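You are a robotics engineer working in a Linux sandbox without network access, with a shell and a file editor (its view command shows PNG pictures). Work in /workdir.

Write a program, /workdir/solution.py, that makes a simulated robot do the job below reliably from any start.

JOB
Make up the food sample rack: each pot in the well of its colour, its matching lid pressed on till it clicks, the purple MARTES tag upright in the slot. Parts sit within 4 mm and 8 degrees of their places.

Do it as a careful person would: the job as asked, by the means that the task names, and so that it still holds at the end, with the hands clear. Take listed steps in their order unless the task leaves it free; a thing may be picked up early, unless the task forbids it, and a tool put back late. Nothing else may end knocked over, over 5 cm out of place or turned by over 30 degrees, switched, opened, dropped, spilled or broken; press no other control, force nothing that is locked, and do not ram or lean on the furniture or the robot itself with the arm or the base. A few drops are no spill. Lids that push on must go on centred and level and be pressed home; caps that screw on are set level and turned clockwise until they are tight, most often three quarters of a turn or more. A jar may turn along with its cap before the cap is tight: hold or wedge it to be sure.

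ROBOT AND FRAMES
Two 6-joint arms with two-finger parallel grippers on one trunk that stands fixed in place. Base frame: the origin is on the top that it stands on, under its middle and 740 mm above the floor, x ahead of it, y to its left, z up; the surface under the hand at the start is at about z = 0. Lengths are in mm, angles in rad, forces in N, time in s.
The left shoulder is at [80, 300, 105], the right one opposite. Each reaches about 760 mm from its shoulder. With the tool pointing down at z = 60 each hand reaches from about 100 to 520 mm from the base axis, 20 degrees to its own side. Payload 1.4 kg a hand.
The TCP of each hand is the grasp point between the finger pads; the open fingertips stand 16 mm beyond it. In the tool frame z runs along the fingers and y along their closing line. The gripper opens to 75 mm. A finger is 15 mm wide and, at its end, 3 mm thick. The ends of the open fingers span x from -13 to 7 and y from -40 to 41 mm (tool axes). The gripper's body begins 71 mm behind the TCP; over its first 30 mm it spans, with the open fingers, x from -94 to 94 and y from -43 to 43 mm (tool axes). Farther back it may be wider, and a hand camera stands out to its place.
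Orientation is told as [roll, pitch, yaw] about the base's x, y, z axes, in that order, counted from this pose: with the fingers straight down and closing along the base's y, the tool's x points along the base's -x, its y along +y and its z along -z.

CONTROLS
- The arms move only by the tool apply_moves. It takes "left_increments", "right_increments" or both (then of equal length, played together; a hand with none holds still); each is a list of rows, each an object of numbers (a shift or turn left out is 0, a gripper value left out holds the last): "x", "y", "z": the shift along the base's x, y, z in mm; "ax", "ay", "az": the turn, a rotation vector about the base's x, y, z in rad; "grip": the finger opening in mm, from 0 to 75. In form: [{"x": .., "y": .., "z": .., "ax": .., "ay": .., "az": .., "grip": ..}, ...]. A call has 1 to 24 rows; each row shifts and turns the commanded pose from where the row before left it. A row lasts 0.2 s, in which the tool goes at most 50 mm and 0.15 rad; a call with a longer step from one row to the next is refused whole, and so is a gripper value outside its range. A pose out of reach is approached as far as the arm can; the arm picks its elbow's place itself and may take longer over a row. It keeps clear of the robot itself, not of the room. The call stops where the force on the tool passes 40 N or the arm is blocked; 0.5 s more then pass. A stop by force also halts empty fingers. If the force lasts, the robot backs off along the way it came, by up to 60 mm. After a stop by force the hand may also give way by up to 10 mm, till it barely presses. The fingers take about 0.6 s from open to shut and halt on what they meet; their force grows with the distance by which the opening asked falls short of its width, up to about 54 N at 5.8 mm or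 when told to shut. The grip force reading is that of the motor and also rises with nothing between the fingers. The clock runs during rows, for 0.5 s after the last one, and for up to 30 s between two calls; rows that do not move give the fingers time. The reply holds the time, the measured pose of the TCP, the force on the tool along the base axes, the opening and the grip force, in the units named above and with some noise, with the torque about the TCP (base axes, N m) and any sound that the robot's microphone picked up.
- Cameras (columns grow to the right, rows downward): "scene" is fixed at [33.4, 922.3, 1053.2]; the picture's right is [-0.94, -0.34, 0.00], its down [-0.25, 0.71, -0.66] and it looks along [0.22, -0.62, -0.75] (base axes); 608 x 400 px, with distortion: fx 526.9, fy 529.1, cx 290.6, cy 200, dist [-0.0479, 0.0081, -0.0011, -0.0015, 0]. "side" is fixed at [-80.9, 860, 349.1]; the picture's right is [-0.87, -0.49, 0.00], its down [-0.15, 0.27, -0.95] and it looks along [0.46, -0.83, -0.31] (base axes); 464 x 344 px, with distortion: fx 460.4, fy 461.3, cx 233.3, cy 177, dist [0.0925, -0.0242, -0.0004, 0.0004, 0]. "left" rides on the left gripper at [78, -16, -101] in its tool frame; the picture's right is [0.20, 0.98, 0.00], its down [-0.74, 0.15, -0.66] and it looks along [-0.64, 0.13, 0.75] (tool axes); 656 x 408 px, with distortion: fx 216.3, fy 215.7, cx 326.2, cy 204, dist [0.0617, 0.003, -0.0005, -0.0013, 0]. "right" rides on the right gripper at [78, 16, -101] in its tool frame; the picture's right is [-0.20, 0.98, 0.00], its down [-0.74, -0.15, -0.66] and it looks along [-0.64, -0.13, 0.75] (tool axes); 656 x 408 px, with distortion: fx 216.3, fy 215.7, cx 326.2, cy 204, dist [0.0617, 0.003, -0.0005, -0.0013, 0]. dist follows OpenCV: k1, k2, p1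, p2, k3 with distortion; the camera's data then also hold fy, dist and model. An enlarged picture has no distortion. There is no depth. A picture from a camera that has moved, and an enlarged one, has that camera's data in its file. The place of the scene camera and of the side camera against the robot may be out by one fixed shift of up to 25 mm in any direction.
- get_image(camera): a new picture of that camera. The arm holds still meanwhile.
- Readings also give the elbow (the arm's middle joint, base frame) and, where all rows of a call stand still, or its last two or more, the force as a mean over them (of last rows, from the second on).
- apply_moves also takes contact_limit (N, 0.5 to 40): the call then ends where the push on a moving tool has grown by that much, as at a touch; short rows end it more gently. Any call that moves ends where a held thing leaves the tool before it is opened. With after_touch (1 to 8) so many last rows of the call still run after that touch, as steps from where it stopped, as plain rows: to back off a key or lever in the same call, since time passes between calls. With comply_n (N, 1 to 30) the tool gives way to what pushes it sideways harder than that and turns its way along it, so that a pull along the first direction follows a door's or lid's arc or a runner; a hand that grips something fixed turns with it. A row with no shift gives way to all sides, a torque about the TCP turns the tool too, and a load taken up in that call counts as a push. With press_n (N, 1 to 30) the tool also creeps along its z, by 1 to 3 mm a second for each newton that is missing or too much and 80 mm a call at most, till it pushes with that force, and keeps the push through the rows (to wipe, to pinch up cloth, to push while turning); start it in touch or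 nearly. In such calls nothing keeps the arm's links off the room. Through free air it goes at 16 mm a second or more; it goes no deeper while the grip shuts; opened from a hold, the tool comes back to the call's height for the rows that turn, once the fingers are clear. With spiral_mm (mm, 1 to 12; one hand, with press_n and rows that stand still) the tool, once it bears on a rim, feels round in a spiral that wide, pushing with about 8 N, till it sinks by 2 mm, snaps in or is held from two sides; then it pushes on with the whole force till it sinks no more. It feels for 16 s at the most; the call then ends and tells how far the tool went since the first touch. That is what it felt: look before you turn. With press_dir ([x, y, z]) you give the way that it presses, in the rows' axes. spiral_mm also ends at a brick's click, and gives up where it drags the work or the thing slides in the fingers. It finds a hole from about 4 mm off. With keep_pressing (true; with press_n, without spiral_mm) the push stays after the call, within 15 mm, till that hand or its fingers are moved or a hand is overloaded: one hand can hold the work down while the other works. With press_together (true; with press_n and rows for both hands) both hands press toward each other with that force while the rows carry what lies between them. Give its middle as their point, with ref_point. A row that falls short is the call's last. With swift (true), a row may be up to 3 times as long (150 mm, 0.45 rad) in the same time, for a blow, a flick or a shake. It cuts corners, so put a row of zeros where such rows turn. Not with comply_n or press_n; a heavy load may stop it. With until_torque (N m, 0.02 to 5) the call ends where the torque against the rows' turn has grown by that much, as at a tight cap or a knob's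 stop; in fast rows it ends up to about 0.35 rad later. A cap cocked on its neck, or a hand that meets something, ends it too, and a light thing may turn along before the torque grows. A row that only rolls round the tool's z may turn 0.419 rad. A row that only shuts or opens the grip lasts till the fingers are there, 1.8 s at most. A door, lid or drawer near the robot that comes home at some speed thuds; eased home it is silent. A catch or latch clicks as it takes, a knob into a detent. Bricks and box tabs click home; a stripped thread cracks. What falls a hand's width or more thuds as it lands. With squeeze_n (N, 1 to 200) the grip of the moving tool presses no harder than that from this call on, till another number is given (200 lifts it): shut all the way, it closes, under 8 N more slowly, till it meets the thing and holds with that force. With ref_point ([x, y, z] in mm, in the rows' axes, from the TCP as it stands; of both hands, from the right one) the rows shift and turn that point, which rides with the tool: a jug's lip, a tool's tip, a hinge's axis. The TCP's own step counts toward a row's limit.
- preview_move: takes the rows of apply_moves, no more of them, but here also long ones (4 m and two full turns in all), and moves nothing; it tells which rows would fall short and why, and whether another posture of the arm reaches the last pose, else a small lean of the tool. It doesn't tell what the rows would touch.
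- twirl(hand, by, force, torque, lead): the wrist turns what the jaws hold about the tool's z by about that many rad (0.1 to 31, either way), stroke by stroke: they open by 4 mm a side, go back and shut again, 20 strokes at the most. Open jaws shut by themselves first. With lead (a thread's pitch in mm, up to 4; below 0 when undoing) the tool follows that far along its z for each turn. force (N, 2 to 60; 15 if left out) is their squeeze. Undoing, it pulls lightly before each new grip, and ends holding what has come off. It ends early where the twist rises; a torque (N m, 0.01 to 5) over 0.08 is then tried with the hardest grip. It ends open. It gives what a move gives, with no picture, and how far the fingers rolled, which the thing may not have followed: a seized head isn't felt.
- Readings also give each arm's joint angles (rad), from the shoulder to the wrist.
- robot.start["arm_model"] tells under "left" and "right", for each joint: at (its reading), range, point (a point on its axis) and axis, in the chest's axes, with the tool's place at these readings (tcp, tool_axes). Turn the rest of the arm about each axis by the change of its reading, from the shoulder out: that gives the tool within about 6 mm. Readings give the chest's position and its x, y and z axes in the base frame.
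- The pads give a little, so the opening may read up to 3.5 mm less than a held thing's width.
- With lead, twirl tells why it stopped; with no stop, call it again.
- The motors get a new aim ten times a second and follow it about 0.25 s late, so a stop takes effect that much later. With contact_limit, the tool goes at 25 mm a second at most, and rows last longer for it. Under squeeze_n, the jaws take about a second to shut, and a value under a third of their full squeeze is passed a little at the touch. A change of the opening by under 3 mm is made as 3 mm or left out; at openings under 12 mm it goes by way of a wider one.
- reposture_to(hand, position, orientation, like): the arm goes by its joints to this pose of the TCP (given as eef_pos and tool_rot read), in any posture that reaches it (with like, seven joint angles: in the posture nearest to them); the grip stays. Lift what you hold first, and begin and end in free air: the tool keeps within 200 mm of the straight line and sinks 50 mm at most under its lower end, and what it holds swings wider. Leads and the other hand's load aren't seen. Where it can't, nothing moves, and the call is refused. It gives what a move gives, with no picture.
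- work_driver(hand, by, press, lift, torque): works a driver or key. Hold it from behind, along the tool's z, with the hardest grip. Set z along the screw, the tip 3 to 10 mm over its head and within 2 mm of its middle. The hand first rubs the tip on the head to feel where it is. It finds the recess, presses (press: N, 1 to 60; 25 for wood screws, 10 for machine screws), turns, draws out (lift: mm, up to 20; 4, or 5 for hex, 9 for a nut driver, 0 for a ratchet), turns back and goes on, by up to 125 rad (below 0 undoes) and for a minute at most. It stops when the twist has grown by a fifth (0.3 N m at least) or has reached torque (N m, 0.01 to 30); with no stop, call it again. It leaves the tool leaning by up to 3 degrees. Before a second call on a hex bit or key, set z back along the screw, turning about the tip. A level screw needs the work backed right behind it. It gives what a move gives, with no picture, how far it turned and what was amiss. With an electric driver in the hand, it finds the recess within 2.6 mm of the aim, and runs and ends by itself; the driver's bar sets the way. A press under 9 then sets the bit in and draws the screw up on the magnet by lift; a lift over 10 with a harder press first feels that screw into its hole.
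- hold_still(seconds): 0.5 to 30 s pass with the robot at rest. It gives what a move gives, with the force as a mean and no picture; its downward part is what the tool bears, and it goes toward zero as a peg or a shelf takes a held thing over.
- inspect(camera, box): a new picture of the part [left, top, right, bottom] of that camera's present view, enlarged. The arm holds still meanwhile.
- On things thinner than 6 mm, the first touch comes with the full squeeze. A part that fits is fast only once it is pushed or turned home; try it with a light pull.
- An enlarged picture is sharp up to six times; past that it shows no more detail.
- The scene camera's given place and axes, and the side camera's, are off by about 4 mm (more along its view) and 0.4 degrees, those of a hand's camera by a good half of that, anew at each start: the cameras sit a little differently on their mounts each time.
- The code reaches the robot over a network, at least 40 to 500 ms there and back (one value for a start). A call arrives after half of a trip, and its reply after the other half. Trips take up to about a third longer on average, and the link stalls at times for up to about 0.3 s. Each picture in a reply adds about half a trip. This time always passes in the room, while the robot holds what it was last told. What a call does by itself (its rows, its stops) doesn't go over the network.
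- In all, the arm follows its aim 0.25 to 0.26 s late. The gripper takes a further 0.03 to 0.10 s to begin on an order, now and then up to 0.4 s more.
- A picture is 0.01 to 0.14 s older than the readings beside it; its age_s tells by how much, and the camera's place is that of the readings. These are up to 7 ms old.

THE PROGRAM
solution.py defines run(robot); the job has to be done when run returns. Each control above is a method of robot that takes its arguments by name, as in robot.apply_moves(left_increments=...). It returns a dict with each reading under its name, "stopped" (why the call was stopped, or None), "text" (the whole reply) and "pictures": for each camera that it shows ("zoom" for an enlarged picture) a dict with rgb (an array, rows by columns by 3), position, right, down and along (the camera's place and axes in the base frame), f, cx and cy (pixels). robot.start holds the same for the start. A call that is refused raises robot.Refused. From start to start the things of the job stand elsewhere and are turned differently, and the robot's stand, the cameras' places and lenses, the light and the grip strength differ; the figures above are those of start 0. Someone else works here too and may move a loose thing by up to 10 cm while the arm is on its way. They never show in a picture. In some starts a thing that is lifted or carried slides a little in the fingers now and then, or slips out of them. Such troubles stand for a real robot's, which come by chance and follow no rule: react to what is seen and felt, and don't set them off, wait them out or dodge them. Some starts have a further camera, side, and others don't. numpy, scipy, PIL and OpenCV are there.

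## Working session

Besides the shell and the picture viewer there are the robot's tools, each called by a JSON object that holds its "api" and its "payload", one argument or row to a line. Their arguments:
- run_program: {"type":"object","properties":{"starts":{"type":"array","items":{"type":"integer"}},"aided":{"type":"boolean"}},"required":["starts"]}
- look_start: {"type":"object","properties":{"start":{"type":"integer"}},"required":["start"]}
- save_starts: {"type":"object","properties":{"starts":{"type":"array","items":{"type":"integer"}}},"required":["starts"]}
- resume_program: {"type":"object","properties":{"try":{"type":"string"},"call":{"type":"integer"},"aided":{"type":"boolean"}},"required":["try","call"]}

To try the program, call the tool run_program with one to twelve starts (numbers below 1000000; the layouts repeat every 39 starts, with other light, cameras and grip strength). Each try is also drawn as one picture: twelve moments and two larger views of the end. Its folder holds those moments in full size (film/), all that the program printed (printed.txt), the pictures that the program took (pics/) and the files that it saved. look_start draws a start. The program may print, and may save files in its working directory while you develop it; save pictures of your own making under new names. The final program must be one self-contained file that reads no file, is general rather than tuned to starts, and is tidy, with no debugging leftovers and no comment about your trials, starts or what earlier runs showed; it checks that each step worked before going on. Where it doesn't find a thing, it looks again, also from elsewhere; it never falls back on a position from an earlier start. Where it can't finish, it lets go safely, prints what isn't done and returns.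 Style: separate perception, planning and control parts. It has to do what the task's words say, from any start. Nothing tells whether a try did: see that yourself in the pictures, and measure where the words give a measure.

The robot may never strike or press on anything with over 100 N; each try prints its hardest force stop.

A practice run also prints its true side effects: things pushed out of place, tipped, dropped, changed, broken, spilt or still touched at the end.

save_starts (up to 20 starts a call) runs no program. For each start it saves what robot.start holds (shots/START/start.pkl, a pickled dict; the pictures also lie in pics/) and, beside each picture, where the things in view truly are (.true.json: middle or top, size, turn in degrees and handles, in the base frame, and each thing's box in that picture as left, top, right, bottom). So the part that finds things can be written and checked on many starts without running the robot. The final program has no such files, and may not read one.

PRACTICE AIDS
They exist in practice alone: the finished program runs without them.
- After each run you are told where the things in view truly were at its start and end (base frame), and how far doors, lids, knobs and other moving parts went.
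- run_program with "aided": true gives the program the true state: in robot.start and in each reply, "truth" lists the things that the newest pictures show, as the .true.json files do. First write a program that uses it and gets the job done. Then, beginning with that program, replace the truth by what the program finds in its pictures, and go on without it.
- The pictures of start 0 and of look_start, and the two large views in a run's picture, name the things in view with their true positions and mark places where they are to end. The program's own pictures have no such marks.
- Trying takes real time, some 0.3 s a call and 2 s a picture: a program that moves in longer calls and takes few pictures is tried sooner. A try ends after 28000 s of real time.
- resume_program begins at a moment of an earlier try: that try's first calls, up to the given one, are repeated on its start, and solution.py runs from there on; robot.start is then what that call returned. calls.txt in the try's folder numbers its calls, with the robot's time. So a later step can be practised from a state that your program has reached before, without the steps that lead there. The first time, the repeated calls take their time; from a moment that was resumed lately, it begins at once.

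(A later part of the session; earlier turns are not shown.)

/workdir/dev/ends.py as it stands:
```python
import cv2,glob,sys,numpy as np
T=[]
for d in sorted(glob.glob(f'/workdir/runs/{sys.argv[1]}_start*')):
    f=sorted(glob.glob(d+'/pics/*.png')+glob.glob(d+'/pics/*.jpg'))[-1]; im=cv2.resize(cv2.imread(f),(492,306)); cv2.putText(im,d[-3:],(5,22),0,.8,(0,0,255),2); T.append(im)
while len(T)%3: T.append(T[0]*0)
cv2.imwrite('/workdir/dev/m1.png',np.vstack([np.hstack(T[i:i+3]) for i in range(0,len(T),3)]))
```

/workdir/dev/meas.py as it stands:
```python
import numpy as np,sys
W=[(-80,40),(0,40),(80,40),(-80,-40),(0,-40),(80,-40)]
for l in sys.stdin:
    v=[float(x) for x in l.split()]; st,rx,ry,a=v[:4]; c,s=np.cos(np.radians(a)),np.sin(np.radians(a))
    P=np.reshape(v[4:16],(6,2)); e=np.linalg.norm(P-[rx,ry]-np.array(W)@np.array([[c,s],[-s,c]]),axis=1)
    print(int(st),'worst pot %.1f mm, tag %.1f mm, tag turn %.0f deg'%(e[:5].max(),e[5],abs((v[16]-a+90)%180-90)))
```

View /workdir/dev/m1.png

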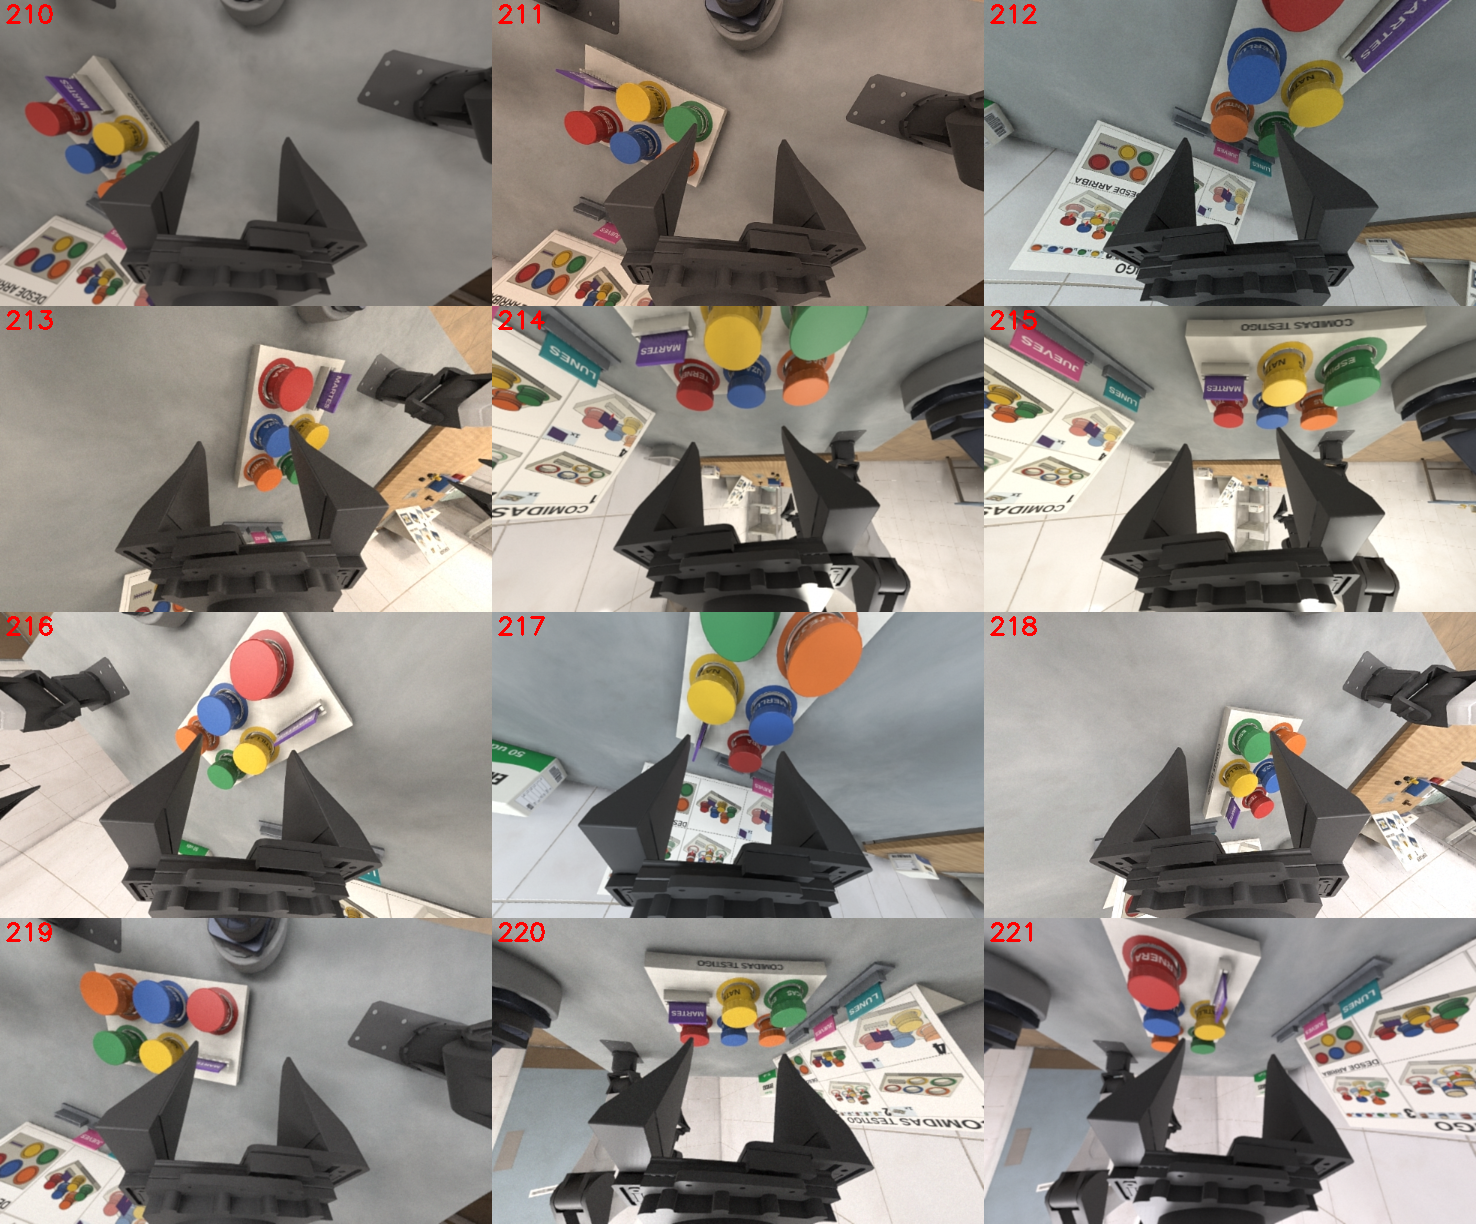

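{"api": "run_program", "payload": {
  "starts": [222,223,224,225,226,227,228,229,230,231,232,233]
}}

```text
start 222: the program ran to its end; ended at 632 s after 380 calls; force stops 0; side effects: none; picture: runs/031_start222/film.png
truly, at the start (base frame, mm): sample rack middle [238.0, 162.0, 22.0], turned -89.0 degrees; lentil sample middle [462.0, 275.0, 29.0], turned 146.0 degrees; fish sample middle [213.0, 370.0, 29.0], turned -6.0 degrees; meat sample middle [24.0, 446.0, 29.0], turned -144.0 degrees; spinach sample middle [258.0, 500.0, 29.0], turned 92.0 degrees; custard sample middle [439.0, 440.0, 29.0], turned -7.0 degrees; tuesday tag middle [365.0, 200.0, 32.0], turned -89.0 degrees; sample lid middle [241.0, -37.0, 7.0], turned -111.0 degrees; sample lid middle [101.0, -32.0, 7.0], turned 99.0 degrees; sample lid middle [249.0, -174.0, 7.0], turned -170.0 degrees; sample lid middle [456.0, 8.0, 7.0], turned 48.0 degrees; sample lid middle [141.0, -205.0, 7.0], turned 50.0 degrees; thursday tag middle [364.0, 285.0, 32.0], turned -89.0 degrees; tag holder middle [364.0, 285.0, 12.0], turned -89.0 degrees; monday tag middle [363.0, 370.0, 32.0], turned -89.0 degrees; pot box middle [630.0, -380.0, 65.0], turned -98.0 degrees
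truly, at the end (base frame, mm): sample rack middle [238.0, 162.0, 22.0], turned -89.0 degrees; lentil sample middle [277.0, 242.0, 37.0], turned 133.0 degrees; fish sample middle [278.0, 161.0, 37.0], turned -76.0 degrees; meat sample middle [279.0, 83.0, 37.0], turned 41.0 degrees; spinach sample middle [199.0, 241.0, 37.0], turned 42.0 degrees; custard sample middle [198.0, 162.0, 37.0], turned -71.0 degrees; tuesday tag middle [199.0, 81.0, 52.0], turned -89.0 degrees; sample lid middle [277.0, 242.0, 63.0], turned -65.0 degrees; sample lid middle [278.0, 161.0, 62.0], turned 122.0 degrees; sample lid middle [279.0, 83.0, 62.0], turned -134.0 degrees; sample lid middle [199.0, 241.0, 63.0], turned 76.0 degrees; sample lid middle [198.0, 162.0, 62.0], turned 121.0 degrees; monday tag middle [363.0, 370.0, 32.0], turned -89.0 degrees; thursday tag middle [364.0, 285.0, 32.0], turned -89.0 degrees; tag holder middle [364.0, 285.0, 12.0], turned -89.0 degrees
The rack is made up.

start 223: the program ran to its end; ended at 576 s after 354 calls; force stops 0; side effects: none; picture: runs/031_start223/film.png
truly, at the start (base frame, mm): sample rack middle [288.0, 150.0, 22.0], turned 88.0 degrees; lentil sample middle [237.0, 509.0, 29.0], turned -25.0 degrees; fish sample middle [73.0, 442.0, 29.0], turned 156.0 degrees; meat sample middle [214.0, 402.0, 29.0], turned -85.0 degrees; spinach sample middle [435.0, 356.0, 29.0], turned -141.0 degrees; custard sample middle [331.0, 485.0, 29.0], turned -74.0 degrees; tuesday tag middle [431.0, 34.0, 32.0], turned -86.0 degrees; sample lid middle [428.0, -78.0, 7.0], turned 149.0 degrees; sample lid middle [134.0, -8.0, 7.0], turned -107.0 degrees; sample lid middle [148.0, -115.0, 7.0], turned -164.0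 degrees; sample lid middle [331.0, -197.0, 7.0], turned 80.0 degrees; sample lid middle [320.0, -109.0, 7.0], turned -103.0 degrees; monday tag middle [420.0, 203.0, 32.0], turned -86.0 degrees; thursday tag middle [426.0, 119.0, 32.0], turned -86.0 degrees; tag holder middle [426.0, 119.0, 12.0], turned -86.0 degrees; leaflet middle [620.0, 152.0, 133.0], turned -83.0 degrees
truly, at the end (base frame, mm): sample rack middle [288.0, 150.0, 22.0], turned 88.0 degrees; lentil sample middle [246.0, 71.0, 37.0], turned -126.0 degrees; fish sample middle [249.0, 151.0, 37.0], turned -12.0 degrees; meat sample middle [250.0, 231.0, 37.0], turned -124.0 degrees; spinach sample middle [326.0, 69.0, 37.0], turned 170.0 degrees; custard sample middle [329.0, 149.0, 37.0], turned -168.0 degrees; tuesday tag middle [330.0, 229.0, 52.0], turned -92.0 degrees; sample lid middle [246.0, 71.0, 62.0], turned -178.0 degrees; sample lid middle [249.0, 151.0, 62.0], turned -99.0 degrees; sample lid middle [250.0, 231.0, 62.0], turned -120.0 degrees; sample lid middle [326.0, 69.0, 62.0], turned 114.0 degrees; sample lid middle [329.0, 149.0, 62.0], turned -90.0 degrees; monday tag middle [420.0, 203.0, 32.0], turned -86.0 degrees
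The rack is made up.

start 224: the program ran to its end; ended at 555 s after 378 calls; force stops 0; side effects: none; picture: runs/031_start224/film.png
truly, at the start (base frame, mm): sample rack middle [308.0, -34.0, 22.0], turned -4.0 degrees; lentil sample middle [260.0, 119.0, 29.0], turned -60.0 degrees; fish sample middle [298.0, 331.0, 29.0], turned 102.0 degrees; meat sample middle [361.0, 108.0, 29.0], turned 45.0 degrees; spinach sample middle [172.0, 175.0, 29.0], turned -136.0 degrees; custard sample middle [451.0, 153.0, 29.0], turned 64.0 degrees; tuesday tag middle [505.0, -134.0, 32.0], turned -85.0 degrees; sample lid middle [332.0, -359.0, 7.0], turned -109.0 degrees; sample lid middle [468.0, -258.0, 7.0], turned 33.0 degrees; sample lid middle [363.0, -205.0, 7.0], turned -76.0 degrees; sample lid middle [233.0, -477.0, 7.0], turned 113.0 degrees; sample lid middle [250.0, -225.0, 7.0], turned -26.0 degrees; thursday tag middle [497.0, -50.0, 32.0], turned -85.0 degrees; monday tag middle [489.0, 35.0, 32.0], turned -85.0 degrees; tag holder middle [497.0, -50.0, 12.0], turned -85.0 degrees; leaflet middle [655.0, -39.0, 133.0], turned -94.0 degrees
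truly, at the end (base frame, mm): sample rack middle [308.0, -34.0, 22.0], turned -4.0 degrees; lentil sample middle [231.0, 12.0, 37.0], turned -77.0 degrees; fish sample middle [310.0, 6.0, 37.0], turned 47.0 degrees; meat sample middle [391.0, 1.0, 37.0], turned 36.0 degrees; spinach sample middle [225.0, -68.0, 37.0], turned -169.0 degrees; custard sample middle [305.0, -73.0, 37.0], turned 28.0 degrees; tuesday tag middle [385.0, -80.0, 52.0], turned -4.0 degrees; sample lid middle [231.0, 12.0, 62.0], turned -21.0 degrees; sample lid middle [310.0, 6.0, 62.0], turned 77.0 degrees; sample lid middle [391.0, 1.0, 62.0], turned -50.0 degrees; sample lid middle [225.0, -68.0, 62.0], turned -141.0 degrees; sample lid middle [305.0, -73.0, 62.0], turned -4.0 degrees
The rack is made up.

start 225: the program ran to its end; ended at 571 s after 358 calls; force stops 0; side effects: none; picture: runs/031_start225/film.png
truly, at the start (base frame, mm): sample rack middle [357.0, -94.0, 22.0], turned 81.0 degrees; lentil sample middle [181.0, 117.0, 29.0], turned 10.0 degrees; fish sample middle [270.0, 162.0, 29.0], turned 91.0 degrees; meat sample middle [194.0, 232.0, 29.0], turned 19.0 degrees; spinach sample middle [460.0, 171.0, 29.0], turned 30.0 degrees; custard sample middle [427.0, 300.0, 29.0], turned 140.0 degrees; tuesday tag middle [505.0, -113.0, 32.0], turned -91.0 degrees; sample lid middle [212.0, -297.0, 7.0], turned -96.0 degrees; sample lid middle [328.0, -329.0, 7.0], turned -142.0 degrees; sample lid middle [448.0, -357.0, 7.0], turned 83.0 degrees; sample lid middle [589.0, -302.0, 7.0], turned 105.0 degrees; sample lid middle [129.0, -104.0, 7.0], turned 4.0 degrees; monday tag middle [509.0, 57.0, 32.0], turned -91.0 degrees; thursday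 tag middle [507.0, -28.0, 32.0], turned -91.0 degrees; tag holder middle [507.0, -28.0, 12.0], turned -91.0 degrees; steel pan middle [730.0, 480.0, 33.0], turned -87.0 degrees
truly, at the end (base frame, mm): sample rack middle [357.0, -94.0, 22.0], turned 81.0 degrees; lentil sample middle [306.0, -166.0, 37.0], turned -35.0 degrees; fish sample middle [317.0, -88.0, 37.0], turned 67.0 degrees; meat sample middle [330.0, -10.0, 37.0], turned -48.0 degrees; spinach sample middle [384.0, -179.0, 37.0], turned -1.0 degrees; custard sample middle [396.0, -100.0, 37.0], turned 95.0 degrees; tuesday tag middle [409.0, -21.0, 52.0], turned -99.0 degrees; sample lid middle [306.0, -166.0, 62.0], turned -38.0 degrees; sample lid middle [317.0, -88.0, 62.0], turned -96.0 degrees; sample lid middle [330.0, -10.0, 62.0], turned 138.0 degrees; sample lid middle [384.0, -179.0, 62.0], turned 110.0 degrees; sample lid middle [396.0, -100.0, 62.0], turned -21.0 degrees
The rack is made up.

start 226: the program ran to its end; ended at 599 s after 407 calls; force stops 0; side effects: none; picture: runs/031_start226/film.png
truly, at the start (base frame, mm): sample rack middle [301.0, -172.0, 22.0], turned 42.0 degrees; lentil sample middle [80.0, 95.0, 29.0], turned 39.0 degrees; fish sample middle [264.0, 71.0, 29.0], turned 174.0 degrees; meat sample middle [453.0, 125.0, 29.0], turned 166.0 degrees; spinach sample middle [365.0, 152.0, 29.0], turned -66.0 degrees; custard sample middle [546.0, 148.0, 29.0], turned 146.0 degrees; tuesday tag middle [501.0, -214.0, 32.0], turned -106.0 degrees; sample lid middle [100.0, -446.0, 7.0], turned -4.0 degrees; sample lid middle [499.0, -561.0, 7.0], turned -7.0 degrees; sample lid middle [534.0, -326.0, 7.0], turned -42.0 degrees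; sample lid middle [618.0, -454.0, 7.0], turned -124.0 degrees; sample lid middle [386.0, -386.0, 7.0], turned 8.0 degrees; thursday tag middle [525.0, -133.0, 32.0], turned -106.0 degrees; tag holder middle [525.0, -133.0, 12.0], turned -106.0 degrees; monday tag middle [549.0, -51.0, 32.0], turned -106.0 degrees; steel pan middle [730.0, 380.0, 33.0], turned -87.0 degrees
truly, at the end (base frame, mm): sample rack middle [301.0, -172.0, 22.0], turned 42.0 degrees; lentil sample middle [216.0, -195.0, 37.0], turned -12.0 degrees; fish sample middle [275.0, -143.0, 37.0], turned 151.0 degrees; meat sample middle [335.0, -88.0, 37.0], turned 136.0 degrees; spinach sample middle [269.0, -254.0, 37.0], turned -123.0 degrees; custard sample middle [329.0, -201.0, 37.0], turned 102.0 degrees; tuesday tag middle [388.0, -148.0, 52.0], turned -139.0 degrees; sample lid middle [216.0, -195.0, 63.0], turned 124.0 degrees; sample lid middle [275.0, -143.0, 62.0], turned 57.0 degrees; sample lid middle [335.0, -88.0, 62.0], turned -4.0 degrees; sample lid middle [269.0, -254.0, 62.0], turned -109.0 degrees; sample lid middle [328.0, -201.0, 63.0], turned 26.0 degrees
Setback: stopped in row 6 (right hand): the held thing left the tool; the commanded pose is now the measured one.
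The rack is made up.

start 227: the program ran to its end; ended at 674 s after 450 calls; force stops 0; side effects: none; picture: runs/031_start227/film.png
truly, at the start (base frame, mm): sample rack middle [338.0, 43.0, 22.0], turned -88.0 degrees; lentil sample middle [498.0, 314.0, 29.0], turned -100.0 degrees; fish sample middle [157.0, 108.0, 29.0], turned -119.0 degrees; meat sample middle [337.0, 226.0, 29.0], turned 106.0 degrees; spinach sample middle [311.0, 474.0, 29.0], turned 88.0 degrees; custard sample middle [416.0, 293.0, 29.0], turned 92.0 degrees; tuesday tag middle [522.0, 11.0, 32.0], turned -95.0 degrees; sample lid middle [308.0, -195.0, 7.0], turned -144.0 degrees; sample lid middle [219.0, -285.0, 7.0], turned -13.0 degrees; sample lid middle [433.0, -271.0, 7.0], turned -179.0 degrees; sample lid middle [531.0, -112.0, 7.0], turned 78.0 degrees; sample lid middle [451.0, -133.0, 7.0], turned 88.0 degrees; thursday tag middle [528.0, 96.0, 32.0], turned -95.0 degrees; tag holder middle [528.0, 96.0, 12.0], turned -95.0 degrees; leaflet middle [703.0, 69.0, 133.0], turned -91.0 degrees; pot box middle [730.0, -480.0, 65.0], turned -98.0 degrees
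truly, at the end (base frame, mm): sample rack middle [338.0, 43.0, 22.0], turned -88.0 degrees; lentil sample middle [375.0, 125.0, 37.0], turned -130.0 degrees; fish sample middle [377.0, 45.0, 37.0], turned -94.0 degrees; meat sample middle [381.0, -36.0, 37.0], turned 142.0 degrees; spinach sample middle [295.0, 121.0, 37.0], turned 18.0 degrees; custard sample middle [299.0, 42.0, 37.0], turned 63.0 degrees; tuesday tag middle [301.0, -38.0, 52.0], turned -88.0 degrees; sample lid middle [375.0, 125.0, 62.0], turned -130.0 degrees; sample lid middle [377.0, 45.0, 62.0], turned 59.0 degrees; sample lid middle [381.0, -36.0, 62.0], turned -145.0 degrees; sample lid middle [295.0, 121.0, 63.0], turned 117.0 degrees; sample lid middle [299.0, 42.0, 62.0], turned 120.0 degrees
Setback: stopped in row 5 (left hand): the held thing left the tool; the commanded pose is now the measured one.
Setback: the red pot has been moved.
The rack is made up.

start 228: the program ran to its end; ended at 565 s after 360 calls; force stops 0; side effects: none; picture: runs/031_start228/film.png
truly, at the start (base frame, mm): sample rack middle [224.0, -93.0, 22.0], turned 173.0 degrees; lentil sample middle [296.0, 247.0, 29.0], turned 138.0 degrees; fish sample middle [572.0, 50.0, 29.0], turned -130.0 degrees; meat sample middle [405.0, -121.0, 29.0], turned 10.0 degrees; spinach sample middle [347.0, 127.0, 29.0], turned 81.0 degrees; custard sample middle [392.0, 49.0, 29.0], turned -176.0 degrees; tuesday tag middle [540.0, -241.0, 32.0], turned -93.0 degrees; sample lid middle [342.0, -257.0, 7.0], turned -4.0 degrees; sample lid middle [147.0, -380.0, 7.0], turned -147.0 degrees; sample lid middle [477.0, -339.0, 7.0], turned -54.0 degrees; sample lid middle [449.0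, -460.0, 7.0], turned 46.0 degrees; sample lid middle [239.0, -383.0, 7.0], turned -116.0 degrees; thursday tag middle [544.0, -156.0, 32.0], turned -93.0 degrees; tag holder middle [544.0, -156.0, 12.0], turned -93.0 degrees; monday tag middle [549.0, -71.0, 32.0], turned -93.0 degrees; leaflet middle [700.0, -270.0, 133.0], turned -93.0 degrees
truly, at the end (base frame, mm): sample rack middle [224.0, -93.0, 22.0], turned 173.0 degrees; lentil sample middle [299.0, -141.0, 37.0], turned 88.0 degrees; fish sample middle [220.0, -134.0, 37.0], turned -174.0 degrees; meat sample middle [140.0, -125.0, 37.0], turned 67.0 degrees; spinach sample middle [308.0, -63.0, 37.0], turned 56.0 degrees; custard sample middle [228.0, -53.0, 37.0], turned 171.0 degrees; tuesday tag middle [149.0, -45.0, 52.0], turned -7.0 degrees; sample lid middle [299.0, -141.0, 63.0], turned 8.0 degrees; sample lid middle [220.0, -134.0, 62.0], turned -80.0 degrees; sample lid middle [140.0, -125.0, 62.0], turned 37.0 degrees; sample lid middle [308.0, -63.0, 62.0], turned 115.0 degrees; sample lid middle [228.0, -53.0, 62.0], turned -45.0 degrees
The rack is made up.

start 229: the program ran to its end; ended at 517 s after 358 calls; force stops 0; side effects: none; picture: runs/031_start229/film.png
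truly, at the start (base frame, mm): sample rack middle [303.0, 104.0, 22.0], turned -88.0 degrees; lentil sample middle [254.0, 351.0, 29.0], turned -95.0 degrees; fish sample middle [287.0, 433.0, 29.0], turned 102.0 degrees; meat sample middle [144.0, 488.0, 29.0], turned 167.0 degrees; spinach sample middle [399.0, 378.0, 29.0], turned 80.0 degrees; custard sample middle [358.0, 292.0, 29.0], turned 160.0 degrees; tuesday tag middle [434.0, -15.0, 32.0], turned -90.0 degrees; sample lid middle [112.0, 138.0, 7.0], turned 24.0 degrees; sample lid middle [248.0, -127.0, 7.0], turned -141.0 degrees; sample lid middle [340.0, -263.0, 7.0], turned 94.0 degrees; sample lid middle [506.0, -275.0, 7.0], turned -169.0 degrees; sample lid middle [339.0, -137.0, 7.0], turned -21.0 degrees; monday tag middle [433.0, 155.0, 32.0], turned -90.0 degrees; thursday tag middle [434.0, 70.0, 32.0], turned -90.0 degrees; tag holder middle [434.0, 70.0, 12.0], turned -90.0 degrees; leaflet middle [610.0, 108.0, 133.0], turned -94.0 degrees
truly, at the end (base frame, mm): sample rack middle [303.0, 104.0, 22.0], turned -88.0 degrees; lentil sample middle [340.0, 185.0, 37.0], turned -136.0 degrees; fish sample middle [344.0, 105.0, 37.0], turned 32.0 degrees; meat sample middle [346.0, 26.0, 37.0], turned 49.0 degrees; spinach sample middle [261.0, 183.0, 37.0], turned 33.0 degrees; custard sample middle [263.0, 102.0, 37.0], turned 115.0 degrees; tuesday tag middle [265.0, 23.0, 52.0], turned -89.0 degrees; sample lid middle [340.0, 185.0, 62.0], turned 64.0 degrees; sample lid middle [344.0, 105.0, 62.0], turned -109.0 degrees; sample lid middle [346.0, 26.0, 62.0], turned 151.0 degrees; sample lid middle [261.0, 183.0, 62.0], turned -103.0 degrees; sample lid middle [263.0, 103.0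, 63.0], turned -3.0 degrees
The rack is made up.

start 230: the program ran to its end; ended at 563 s after 363 calls; force stops 0; side effects: none; picture: runs/031_start230/film.png
truly, at the start (base frame, mm): sample rack middle [242.0, 0.0, 22.0], turned 89.0 degrees; lentil sample middle [425.0, 296.0, 29.0], turned 11.0 degrees; fish sample middle [331.0, 201.0, 29.0], turned -90.0 degrees; meat sample middle [408.0, 176.0, 29.0], turned 90.0 degrees; spinach sample middle [221.0, 290.0, 29.0], turned 162.0 degrees; custard sample middle [514.0, 182.0, 29.0], turned -168.0 degrees; tuesday tag middle [491.0, -178.0, 32.0], turned -104.0 degrees; sample lid middle [205.0, -208.0, 7.0], turned -85.0 degrees; sample lid middle [381.0, -7.0, 7.0], turned 86.0 degrees; sample lid middle [306.0, -283.0, 7.0], turned 148.0 degrees; sample lid middle [481.0, -385.0, 7.0], turned 8.0 degrees; sample lid middle [405.0, -130.0, 7.0], turned 173.0 degrees; thursday tag middle [512.0, -95.0, 32.0], turned -104.0 degrees; tag holder middle [512.0, -95.0, 12.0], turned -104.0 degrees; monday tag middle [533.0, -13.0, 32.0], turned -104.0 degrees; steel pan middle [730.0, 480.0, 33.0], turned -87.0 degrees
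truly, at the end (base frame, mm): sample rack middle [242.0, 0.0, 22.0], turned 89.0 degrees; lentil sample middle [200.0, -79.0, 37.0], turned -59.0 degrees; fish sample middle [201.0, 1.0, 37.0], turned -135.0 degrees; meat sample middle [202.0, 80.0, 37.0], turned 52.0 degrees; spinach sample middle [279.0, -80.0, 37.0], turned 89.0 degrees; custard sample middle [281.0, 0.0, 37.0], turned 153.0 degrees; tuesday tag middle [282.0, 79.0, 52.0], turned -91.0 degrees; sample lid middle [200.0, -79.0, 62.0], turned -45.0 degrees; sample lid middle [201.0, 1.0, 62.0], turned 65.0 degrees; sample lid middle [202.0, 80.0, 62.0], turned -145.0 degrees; sample lid middle [279.0, -80.0, 62.0], turned 51.0 degrees; sample lid middle [281.0, 0.0, 62.0], turned -159.0 degrees
The rack is made up.

start 231: the program ran to its end; ended at 623 s after 387 calls; force stops 0; side effects: none; picture: runs/031_start231/film.png
truly, at the start (base frame, mm): sample rack middle [269.0, 2.0, 22.0], turned -12.0 degrees; lentil sample middle [532.0, 384.0, 29.0], turned -34.0 degrees; fish sample middle [270.0, 188.0, 29.0], turned 87.0 degrees; meat sample middle [370.0, 240.0, 29.0], turned -108.0 degrees; spinach sample middle [222.0, 295.0, 29.0], turned 22.0 degrees; custard sample middle [376.0, 371.0, 29.0], turned -137.0 degrees; tuesday tag middle [483.0, -22.0, 32.0], turned -102.0 degrees; sample lid middle [250.0, -162.0, 7.0], turned -129.0 degrees; sample lid middle [445.0, -210.0, 7.0], turned 107.0 degrees; sample lid middle [284.0, -330.0, 7.0], turned -42.0 degrees; sample lid middle [556.0, -166.0, 7.0], turned 168.0 degrees; sample lid middle [433.0, -301.0, 7.0], turned 70.0 degrees; monday tag middle [517.0, 144.0, 32.0], turned -102.0 degrees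; thursday tag middle [500.0, 61.0, 32.0], turned -102.0 degrees; tag holder middle [500.0, 61.0, 12.0], turned -102.0 degrees; leaflet middle [717.0, 74.0, 133.0], turned -91.0 degrees
truly, at the end (base frame, mm): sample rack middle [269.0, 2.0, 22.0], turned -12.0 degrees; lentil sample middle [199.0, 59.0, 37.0], turned -102.0 degrees; fish sample middle [278.0, 41.0, 37.0], turned 65.0 degrees; meat sample middle [356.0, 24.0, 37.0], turned -140.0 degrees; spinach sample middle [183.0, -20.0, 37.0], turned -60.0 degrees; custard sample middle [262.0, -38.0, 37.0], turned 151.0 degrees; tuesday tag middle [339.0, -55.0, 52.0], turned -12.0 degrees; sample lid middle [199.0, 59.0, 62.0], turned -95.0 degrees; sample lid middle [278.0, 41.0, 62.0], turned 152.0 degrees; sample lid middle [356.0, 24.0, 62.0], turned 13.0 degrees; sample lid middle [183.0, -20.0, 62.0], turned -143.0 degrees; sample lid middle [262.0, -38.0, 62.0], turned 122.0 degrees
The rack is made up.

start 232: the program ran to its end; ended at 620 s after 406 calls; force stops 0; side effects: none; picture: runs/031_start232/film.png
truly, at the start (base frame, mm): sample rack middle [307.0, -34.0, 22.0], turned -169.0 degrees; lentil sample middle [85.0, 111.0, 29.0], turned -129.0 degrees; fish sample middle [210.0, 132.0, 29.0], turned -103.0 degrees; meat sample middle [442.0, 232.0, 29.0], turned -172.0 degrees; spinach sample middle [231.0, 301.0, 29.0], turned 75.0 degrees; custard sample middle [439.0, 324.0, 29.0], turned 14.0 degrees; tuesday tag middle [484.0, -97.0, 32.0], turned -94.0 degrees; sample lid middle [250.0, -213.0, 7.0], turned -20.0 degrees; sample lid middle [184.0, -386.0, 7.0], turned -75.0 degrees; sample lid middle [310.0, -417.0, 7.0], turned 71.0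 degrees; sample lid middle [575.0, -402.0, 7.0], turned 145.0 degrees; sample lid middle [399.0, -304.0, 7.0], turned -151.0 degrees; monday tag middle [495.0, 73.0, 32.0], turned -94.0 degrees; thursday tag middle [489.0, -12.0, 32.0], turned -94.0 degrees; tag holder middle [489.0, -12.0, 12.0], turned -94.0 degrees; leaflet middle [653.0, -70.0, 133.0], turned -92.0 degrees
truly, at the end (base frame, mm): sample rack middle [307.0, -34.0, 22.0], turned -169.0 degrees; lentil sample middle [393.0, -59.0, 37.0], turned 162.0 degrees; fish sample middle [314.0, -73.0, 37.0], turned -125.0 degrees; meat sample middle [235.0, -88.0, 37.0], turned 132.0 degrees; spinach sample middle [378.0, 20.0, 37.0], turned 18.0 degrees; custard sample middle [299.0, 5.0, 37.0], turned -25.0 degrees; tuesday tag middle [222.0, -10.0, 52.0], turned 11.0 degrees; sample lid middle [393.0, -59.0, 62.0], turned -15.0 degrees; sample lid middle [314.0, -73.0, 62.0], turned 34.0 degrees; sample lid middle [235.0, -88.0, 62.0], turned 149.0 degrees; sample lid middle [378.0, 20.0, 62.0], turned -142.0 degrees; sample lid middle [299.0, 5.0, 62.0], turned -94.0 degrees
The rack is made up.

start 233: the program ran to its end; ended at 574 s after 367 calls; force stops 0; side effects: none; picture: runs/031_start233/film.png
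truly, at the start (base frame, mm): sample rack middle [326.0, 204.0, 22.0], turned 1.0 degrees; lentil sample middle [342.0, 419.0, 29.0], turned -54.0 degrees; fish sample middle [410.0, 598.0, 29.0], turned 93.0 degrees; meat sample middle [476.0, 476.0, 29.0], turned 175.0 degrees; spinach sample middle [234.0, 396.0, 29.0], turned 180.0 degrees; custard sample middle [189.0, 596.0, 29.0], turned -41.0 degrees; tuesday tag middle [508.0, 106.0, 32.0], turned -94.0 degrees; sample lid middle [233.0, -131.0, 7.0], turned -179.0 degrees; sample lid middle [308.0, 31.0, 7.0], turned -140.0 degrees; sample lid middle [81.0, 118.0, 7.0], turned -95.0 degrees; sample lid middle [448.0, -8.0, 7.0], turned -68.0 degrees; sample lid middle [498.0, -122.0, 7.0], turned -112.0 degrees; monday tag middle [521.0, 276.0, 32.0], turned -94.0 degrees; thursday tag middle [515.0, 191.0, 32.0], turned -94.0 degrees; tag holder middle [515.0, 191.0, 12.0], turned -94.0 degrees; leaflet middle [690.0, 235.0, 133.0], turned -82.0 degrees
truly, at the end (base frame, mm): sample rack middle [326.0, 204.0, 22.0], turned 1.0 degrees; lentil sample middle [245.0, 243.0, 37.0], turned -93.0 degrees; fish sample middle [325.0, 243.0, 37.0], turned 41.0 degrees; meat sample middle [405.0, 245.0, 37.0], turned 143.0 degrees; spinach sample middle [246.0, 163.0, 37.0], turned 115.0 degrees; custard sample middle [326.0, 163.0, 37.0], turned -134.0 degrees; tuesday tag middle [406.0, 165.0, 52.0], turned -179.0 degrees; sample lid middle [245.0, 243.0, 62.0], turned -128.0 degrees; sample lid middle [325.0, 243.0, 62.0], turned -104.0 degrees; sample lid middle [405.0, 245.0, 62.0], turned -66.0 degrees; sample lid middle [246.0, 163.0, 62.0], turned -36.0 degrees; sample lid middle [326.0, 163.0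, 62.0], turned -88.0 degrees; monday tag middle [521.0, 276.0, 32.0], turned -94.0 degrees
The rack is made up.
```

```bash
cd /workdir; python3 dev/meas.py <<'EOF'
222 238 162 -89 277 242 278 161 279 83 199 241 198 162 199 81 -89
223 288 150 88 246 71 249 151 250 231 326 69 329 149 330 229 -92
224 308 -34 -4 231 12 310 6 391 1 225 -68 305 -73 385 -80 -4
225 357 -94 81 306 -166 317 -88 330 -10 384 -179 396 -100 409 -21 -99
226 301 -172 42 216 -195 275 -143 335 -88 269 -254 329 -201 388 -148 -139
227 338 43 -88 375 125 377 45 381 -36 295 121 299 42 301 -38 -88
228 224 -93 173 299 -141 220 -134 140 -125 308 -63 228 -53 149 -45 -7
229 303 104 -88 340 185 344 105 346 26 261 183 263 102 265 23 -89
230 242 0 89 200 -79 201 1 202 80 279 -80 281 0 282 79 -91
231 269 2 -12 199 59 278 41 356 24 183 -20 262 -38 339 -55 -12
232 307 -34 -169 393 -59 314 -73 235 -88 378 20 299 5 222 -10 11
233 326 204 1 245 243 325 243 405 245 246 163 326 163 406 165 -179
EOF
python3 dev/ends.py 031; md5sum solution.py
```

```text
222 worst pot 2.4 mm, tag 0.5 mm, tag turn 0 deg
223 worst pot 1.1 mm, tag 0.9 mm, tag turn 0 deg
224 worst pot 0.9 mm, tag 0.5 mm, tag turn 0 deg
225 worst pot 1.3 mm, tag 0.2 mm, tag turn 0 deg
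226 worst pot 1.5 mm, tag 0.8 mm, tag turn 1 deg
227 worst pot 1.1 mm, tag 0.4 mm, tag turn 0 deg
228 worst pot 2.1 mm, tag 1.5 mm, tag turn 0 deg
229 worst pot 1.1 mm, tag 0.9 mm, tag turn 1 deg
230 worst pot 1.7 mm, tag 1.4 mm, tag turn 0 deg
231 worst pot 1.6 mm, tag 1.2 mm, tag turn 0 deg
232 worst pot 1.2 mm, tag 1.2 mm, tag turn 0 deg
233 worst pot 1.2 mm, tag 0.8 mm, tag turn 0 deg
a1e0073b0619575c1c3d53fc2476b032  solution.py
```

View /workdir/dev/m1.png

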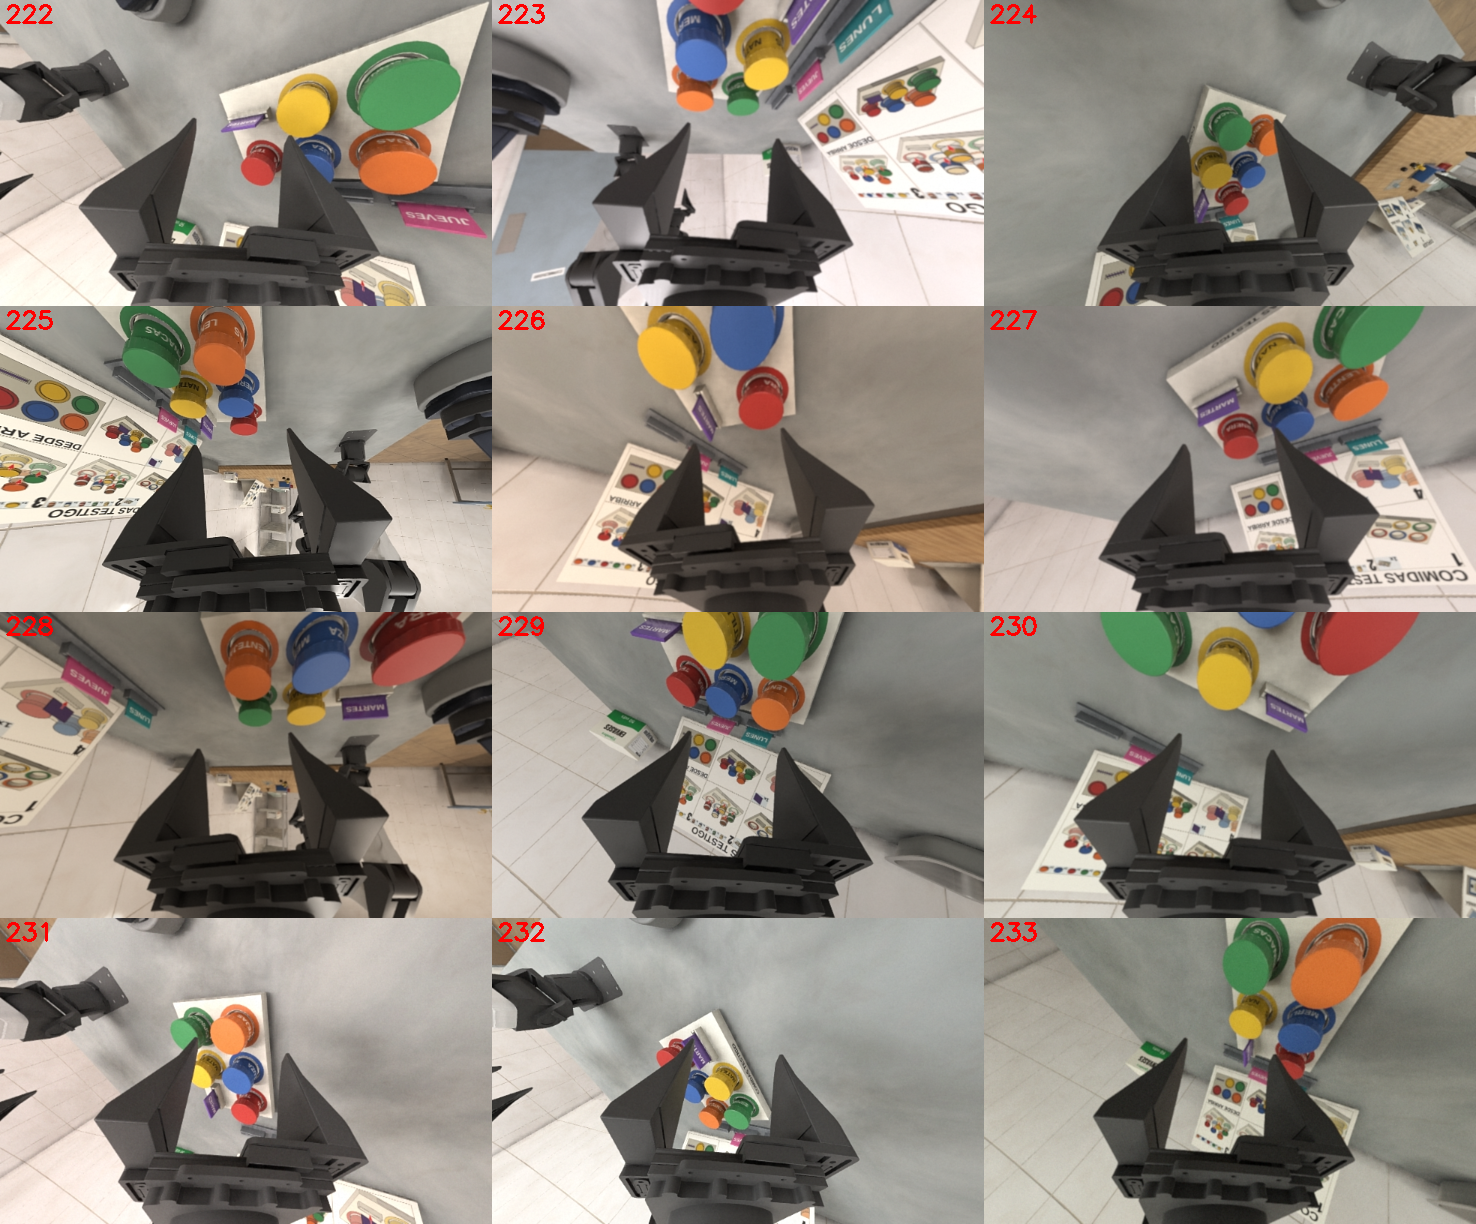

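```bash
cd /workdir; python3 - <<'EOF'
import cv2,glob,numpy as np
T=[]
for r in('031_start226','031_start230','030_start210','031_start227'):
    im=cv2.imread(sorted(glob.glob(f'runs/{r}/film/*.png'))[-1]); im=cv2.resize(im,(760,500),interpolation=cv2.INTER_CUBIC); cv2.putText(im,r[-3:],(5,25),0,.9,(0,0,255),2); T.append(im)
cv2.imwrite('dev/m1.png',np.vstack([np.hstack(T[:2]),np.hstack(T[2:])]))
EOF
cat runs/03[01]_start*/printed.txt | sed -E 's/row [0-9]+ \((left|right) hand\)//' | sort | uniq -c | cut -c1-110; cmp solution.py runs/031_start233/solution.py && echo same; grep -n "#" solution.py | grep -v "# ====" | cut -c1-150
```

```text
      3 Setback: stopped in : the held thing left the tool; the commanded pose is now the measured one.
      1 Setback: the orange lid has been moved.
      2 Setback: the orange pot has been moved.
      1 Setback: the red pot has been moved.
      1 Setback: the yellow lid has been moved.
     24 The rack is made up.
same
23:# Geometry
85:# A solid is convex, and given by FACES planes (normal, offset) that are negative inside.
119:# Models: the robot
133:JOINT_STIFFNESS = np.array([90., 90., 90., 10., 10., 10.])  # N m per rad
135:FIELD_OF_VIEW = np.array([1.3, 0.85])  # tangents of a hand camera's half angles
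186:# What sets an arm's true pose off its readings. PLAY is the part that changes from move to move.
233:# The camera's pole and the arms' feet.
240:# Models: the things. Each has its origin in the middle of its underside.
243:# Hue and its tolerance in degrees, least saturation, least brightness.
270:# Where the parts belong, each in the frame of its base.
375:# Perception
460:# Spreads of a thing's six states. A held thing's y is the fingers' closing line.
903:# Planning
907:INWARD_TILTS = np.radians([-40, -32])  # only to fetch a part from the arm's foot
915:# Joint angles in degrees, the same for both arms. The lookouts cover the table, and differ enough
916:# to tell the arm's errors apart.
923:# held: the part's pose in the tool's frame. start and end: its poses, with the yaws that suit the hand.
1116:# Control
1137:    TOUCH = 8.  # a push that the joints' friction doesn't account for
1422:# The job
```

View /workdir/dev/m1.png

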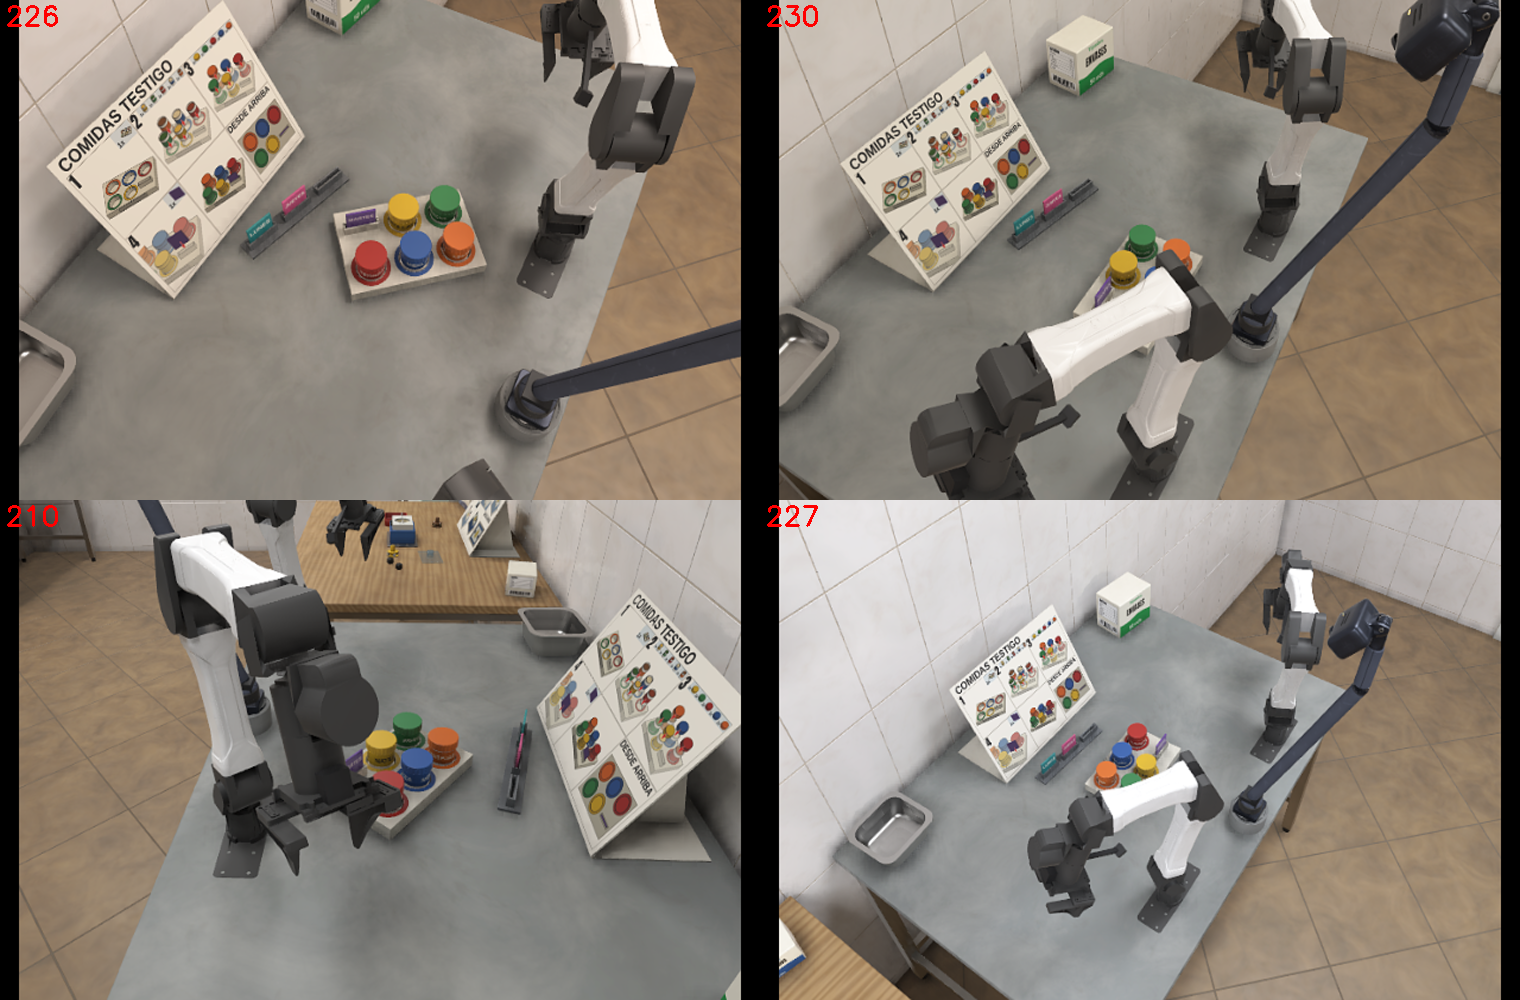

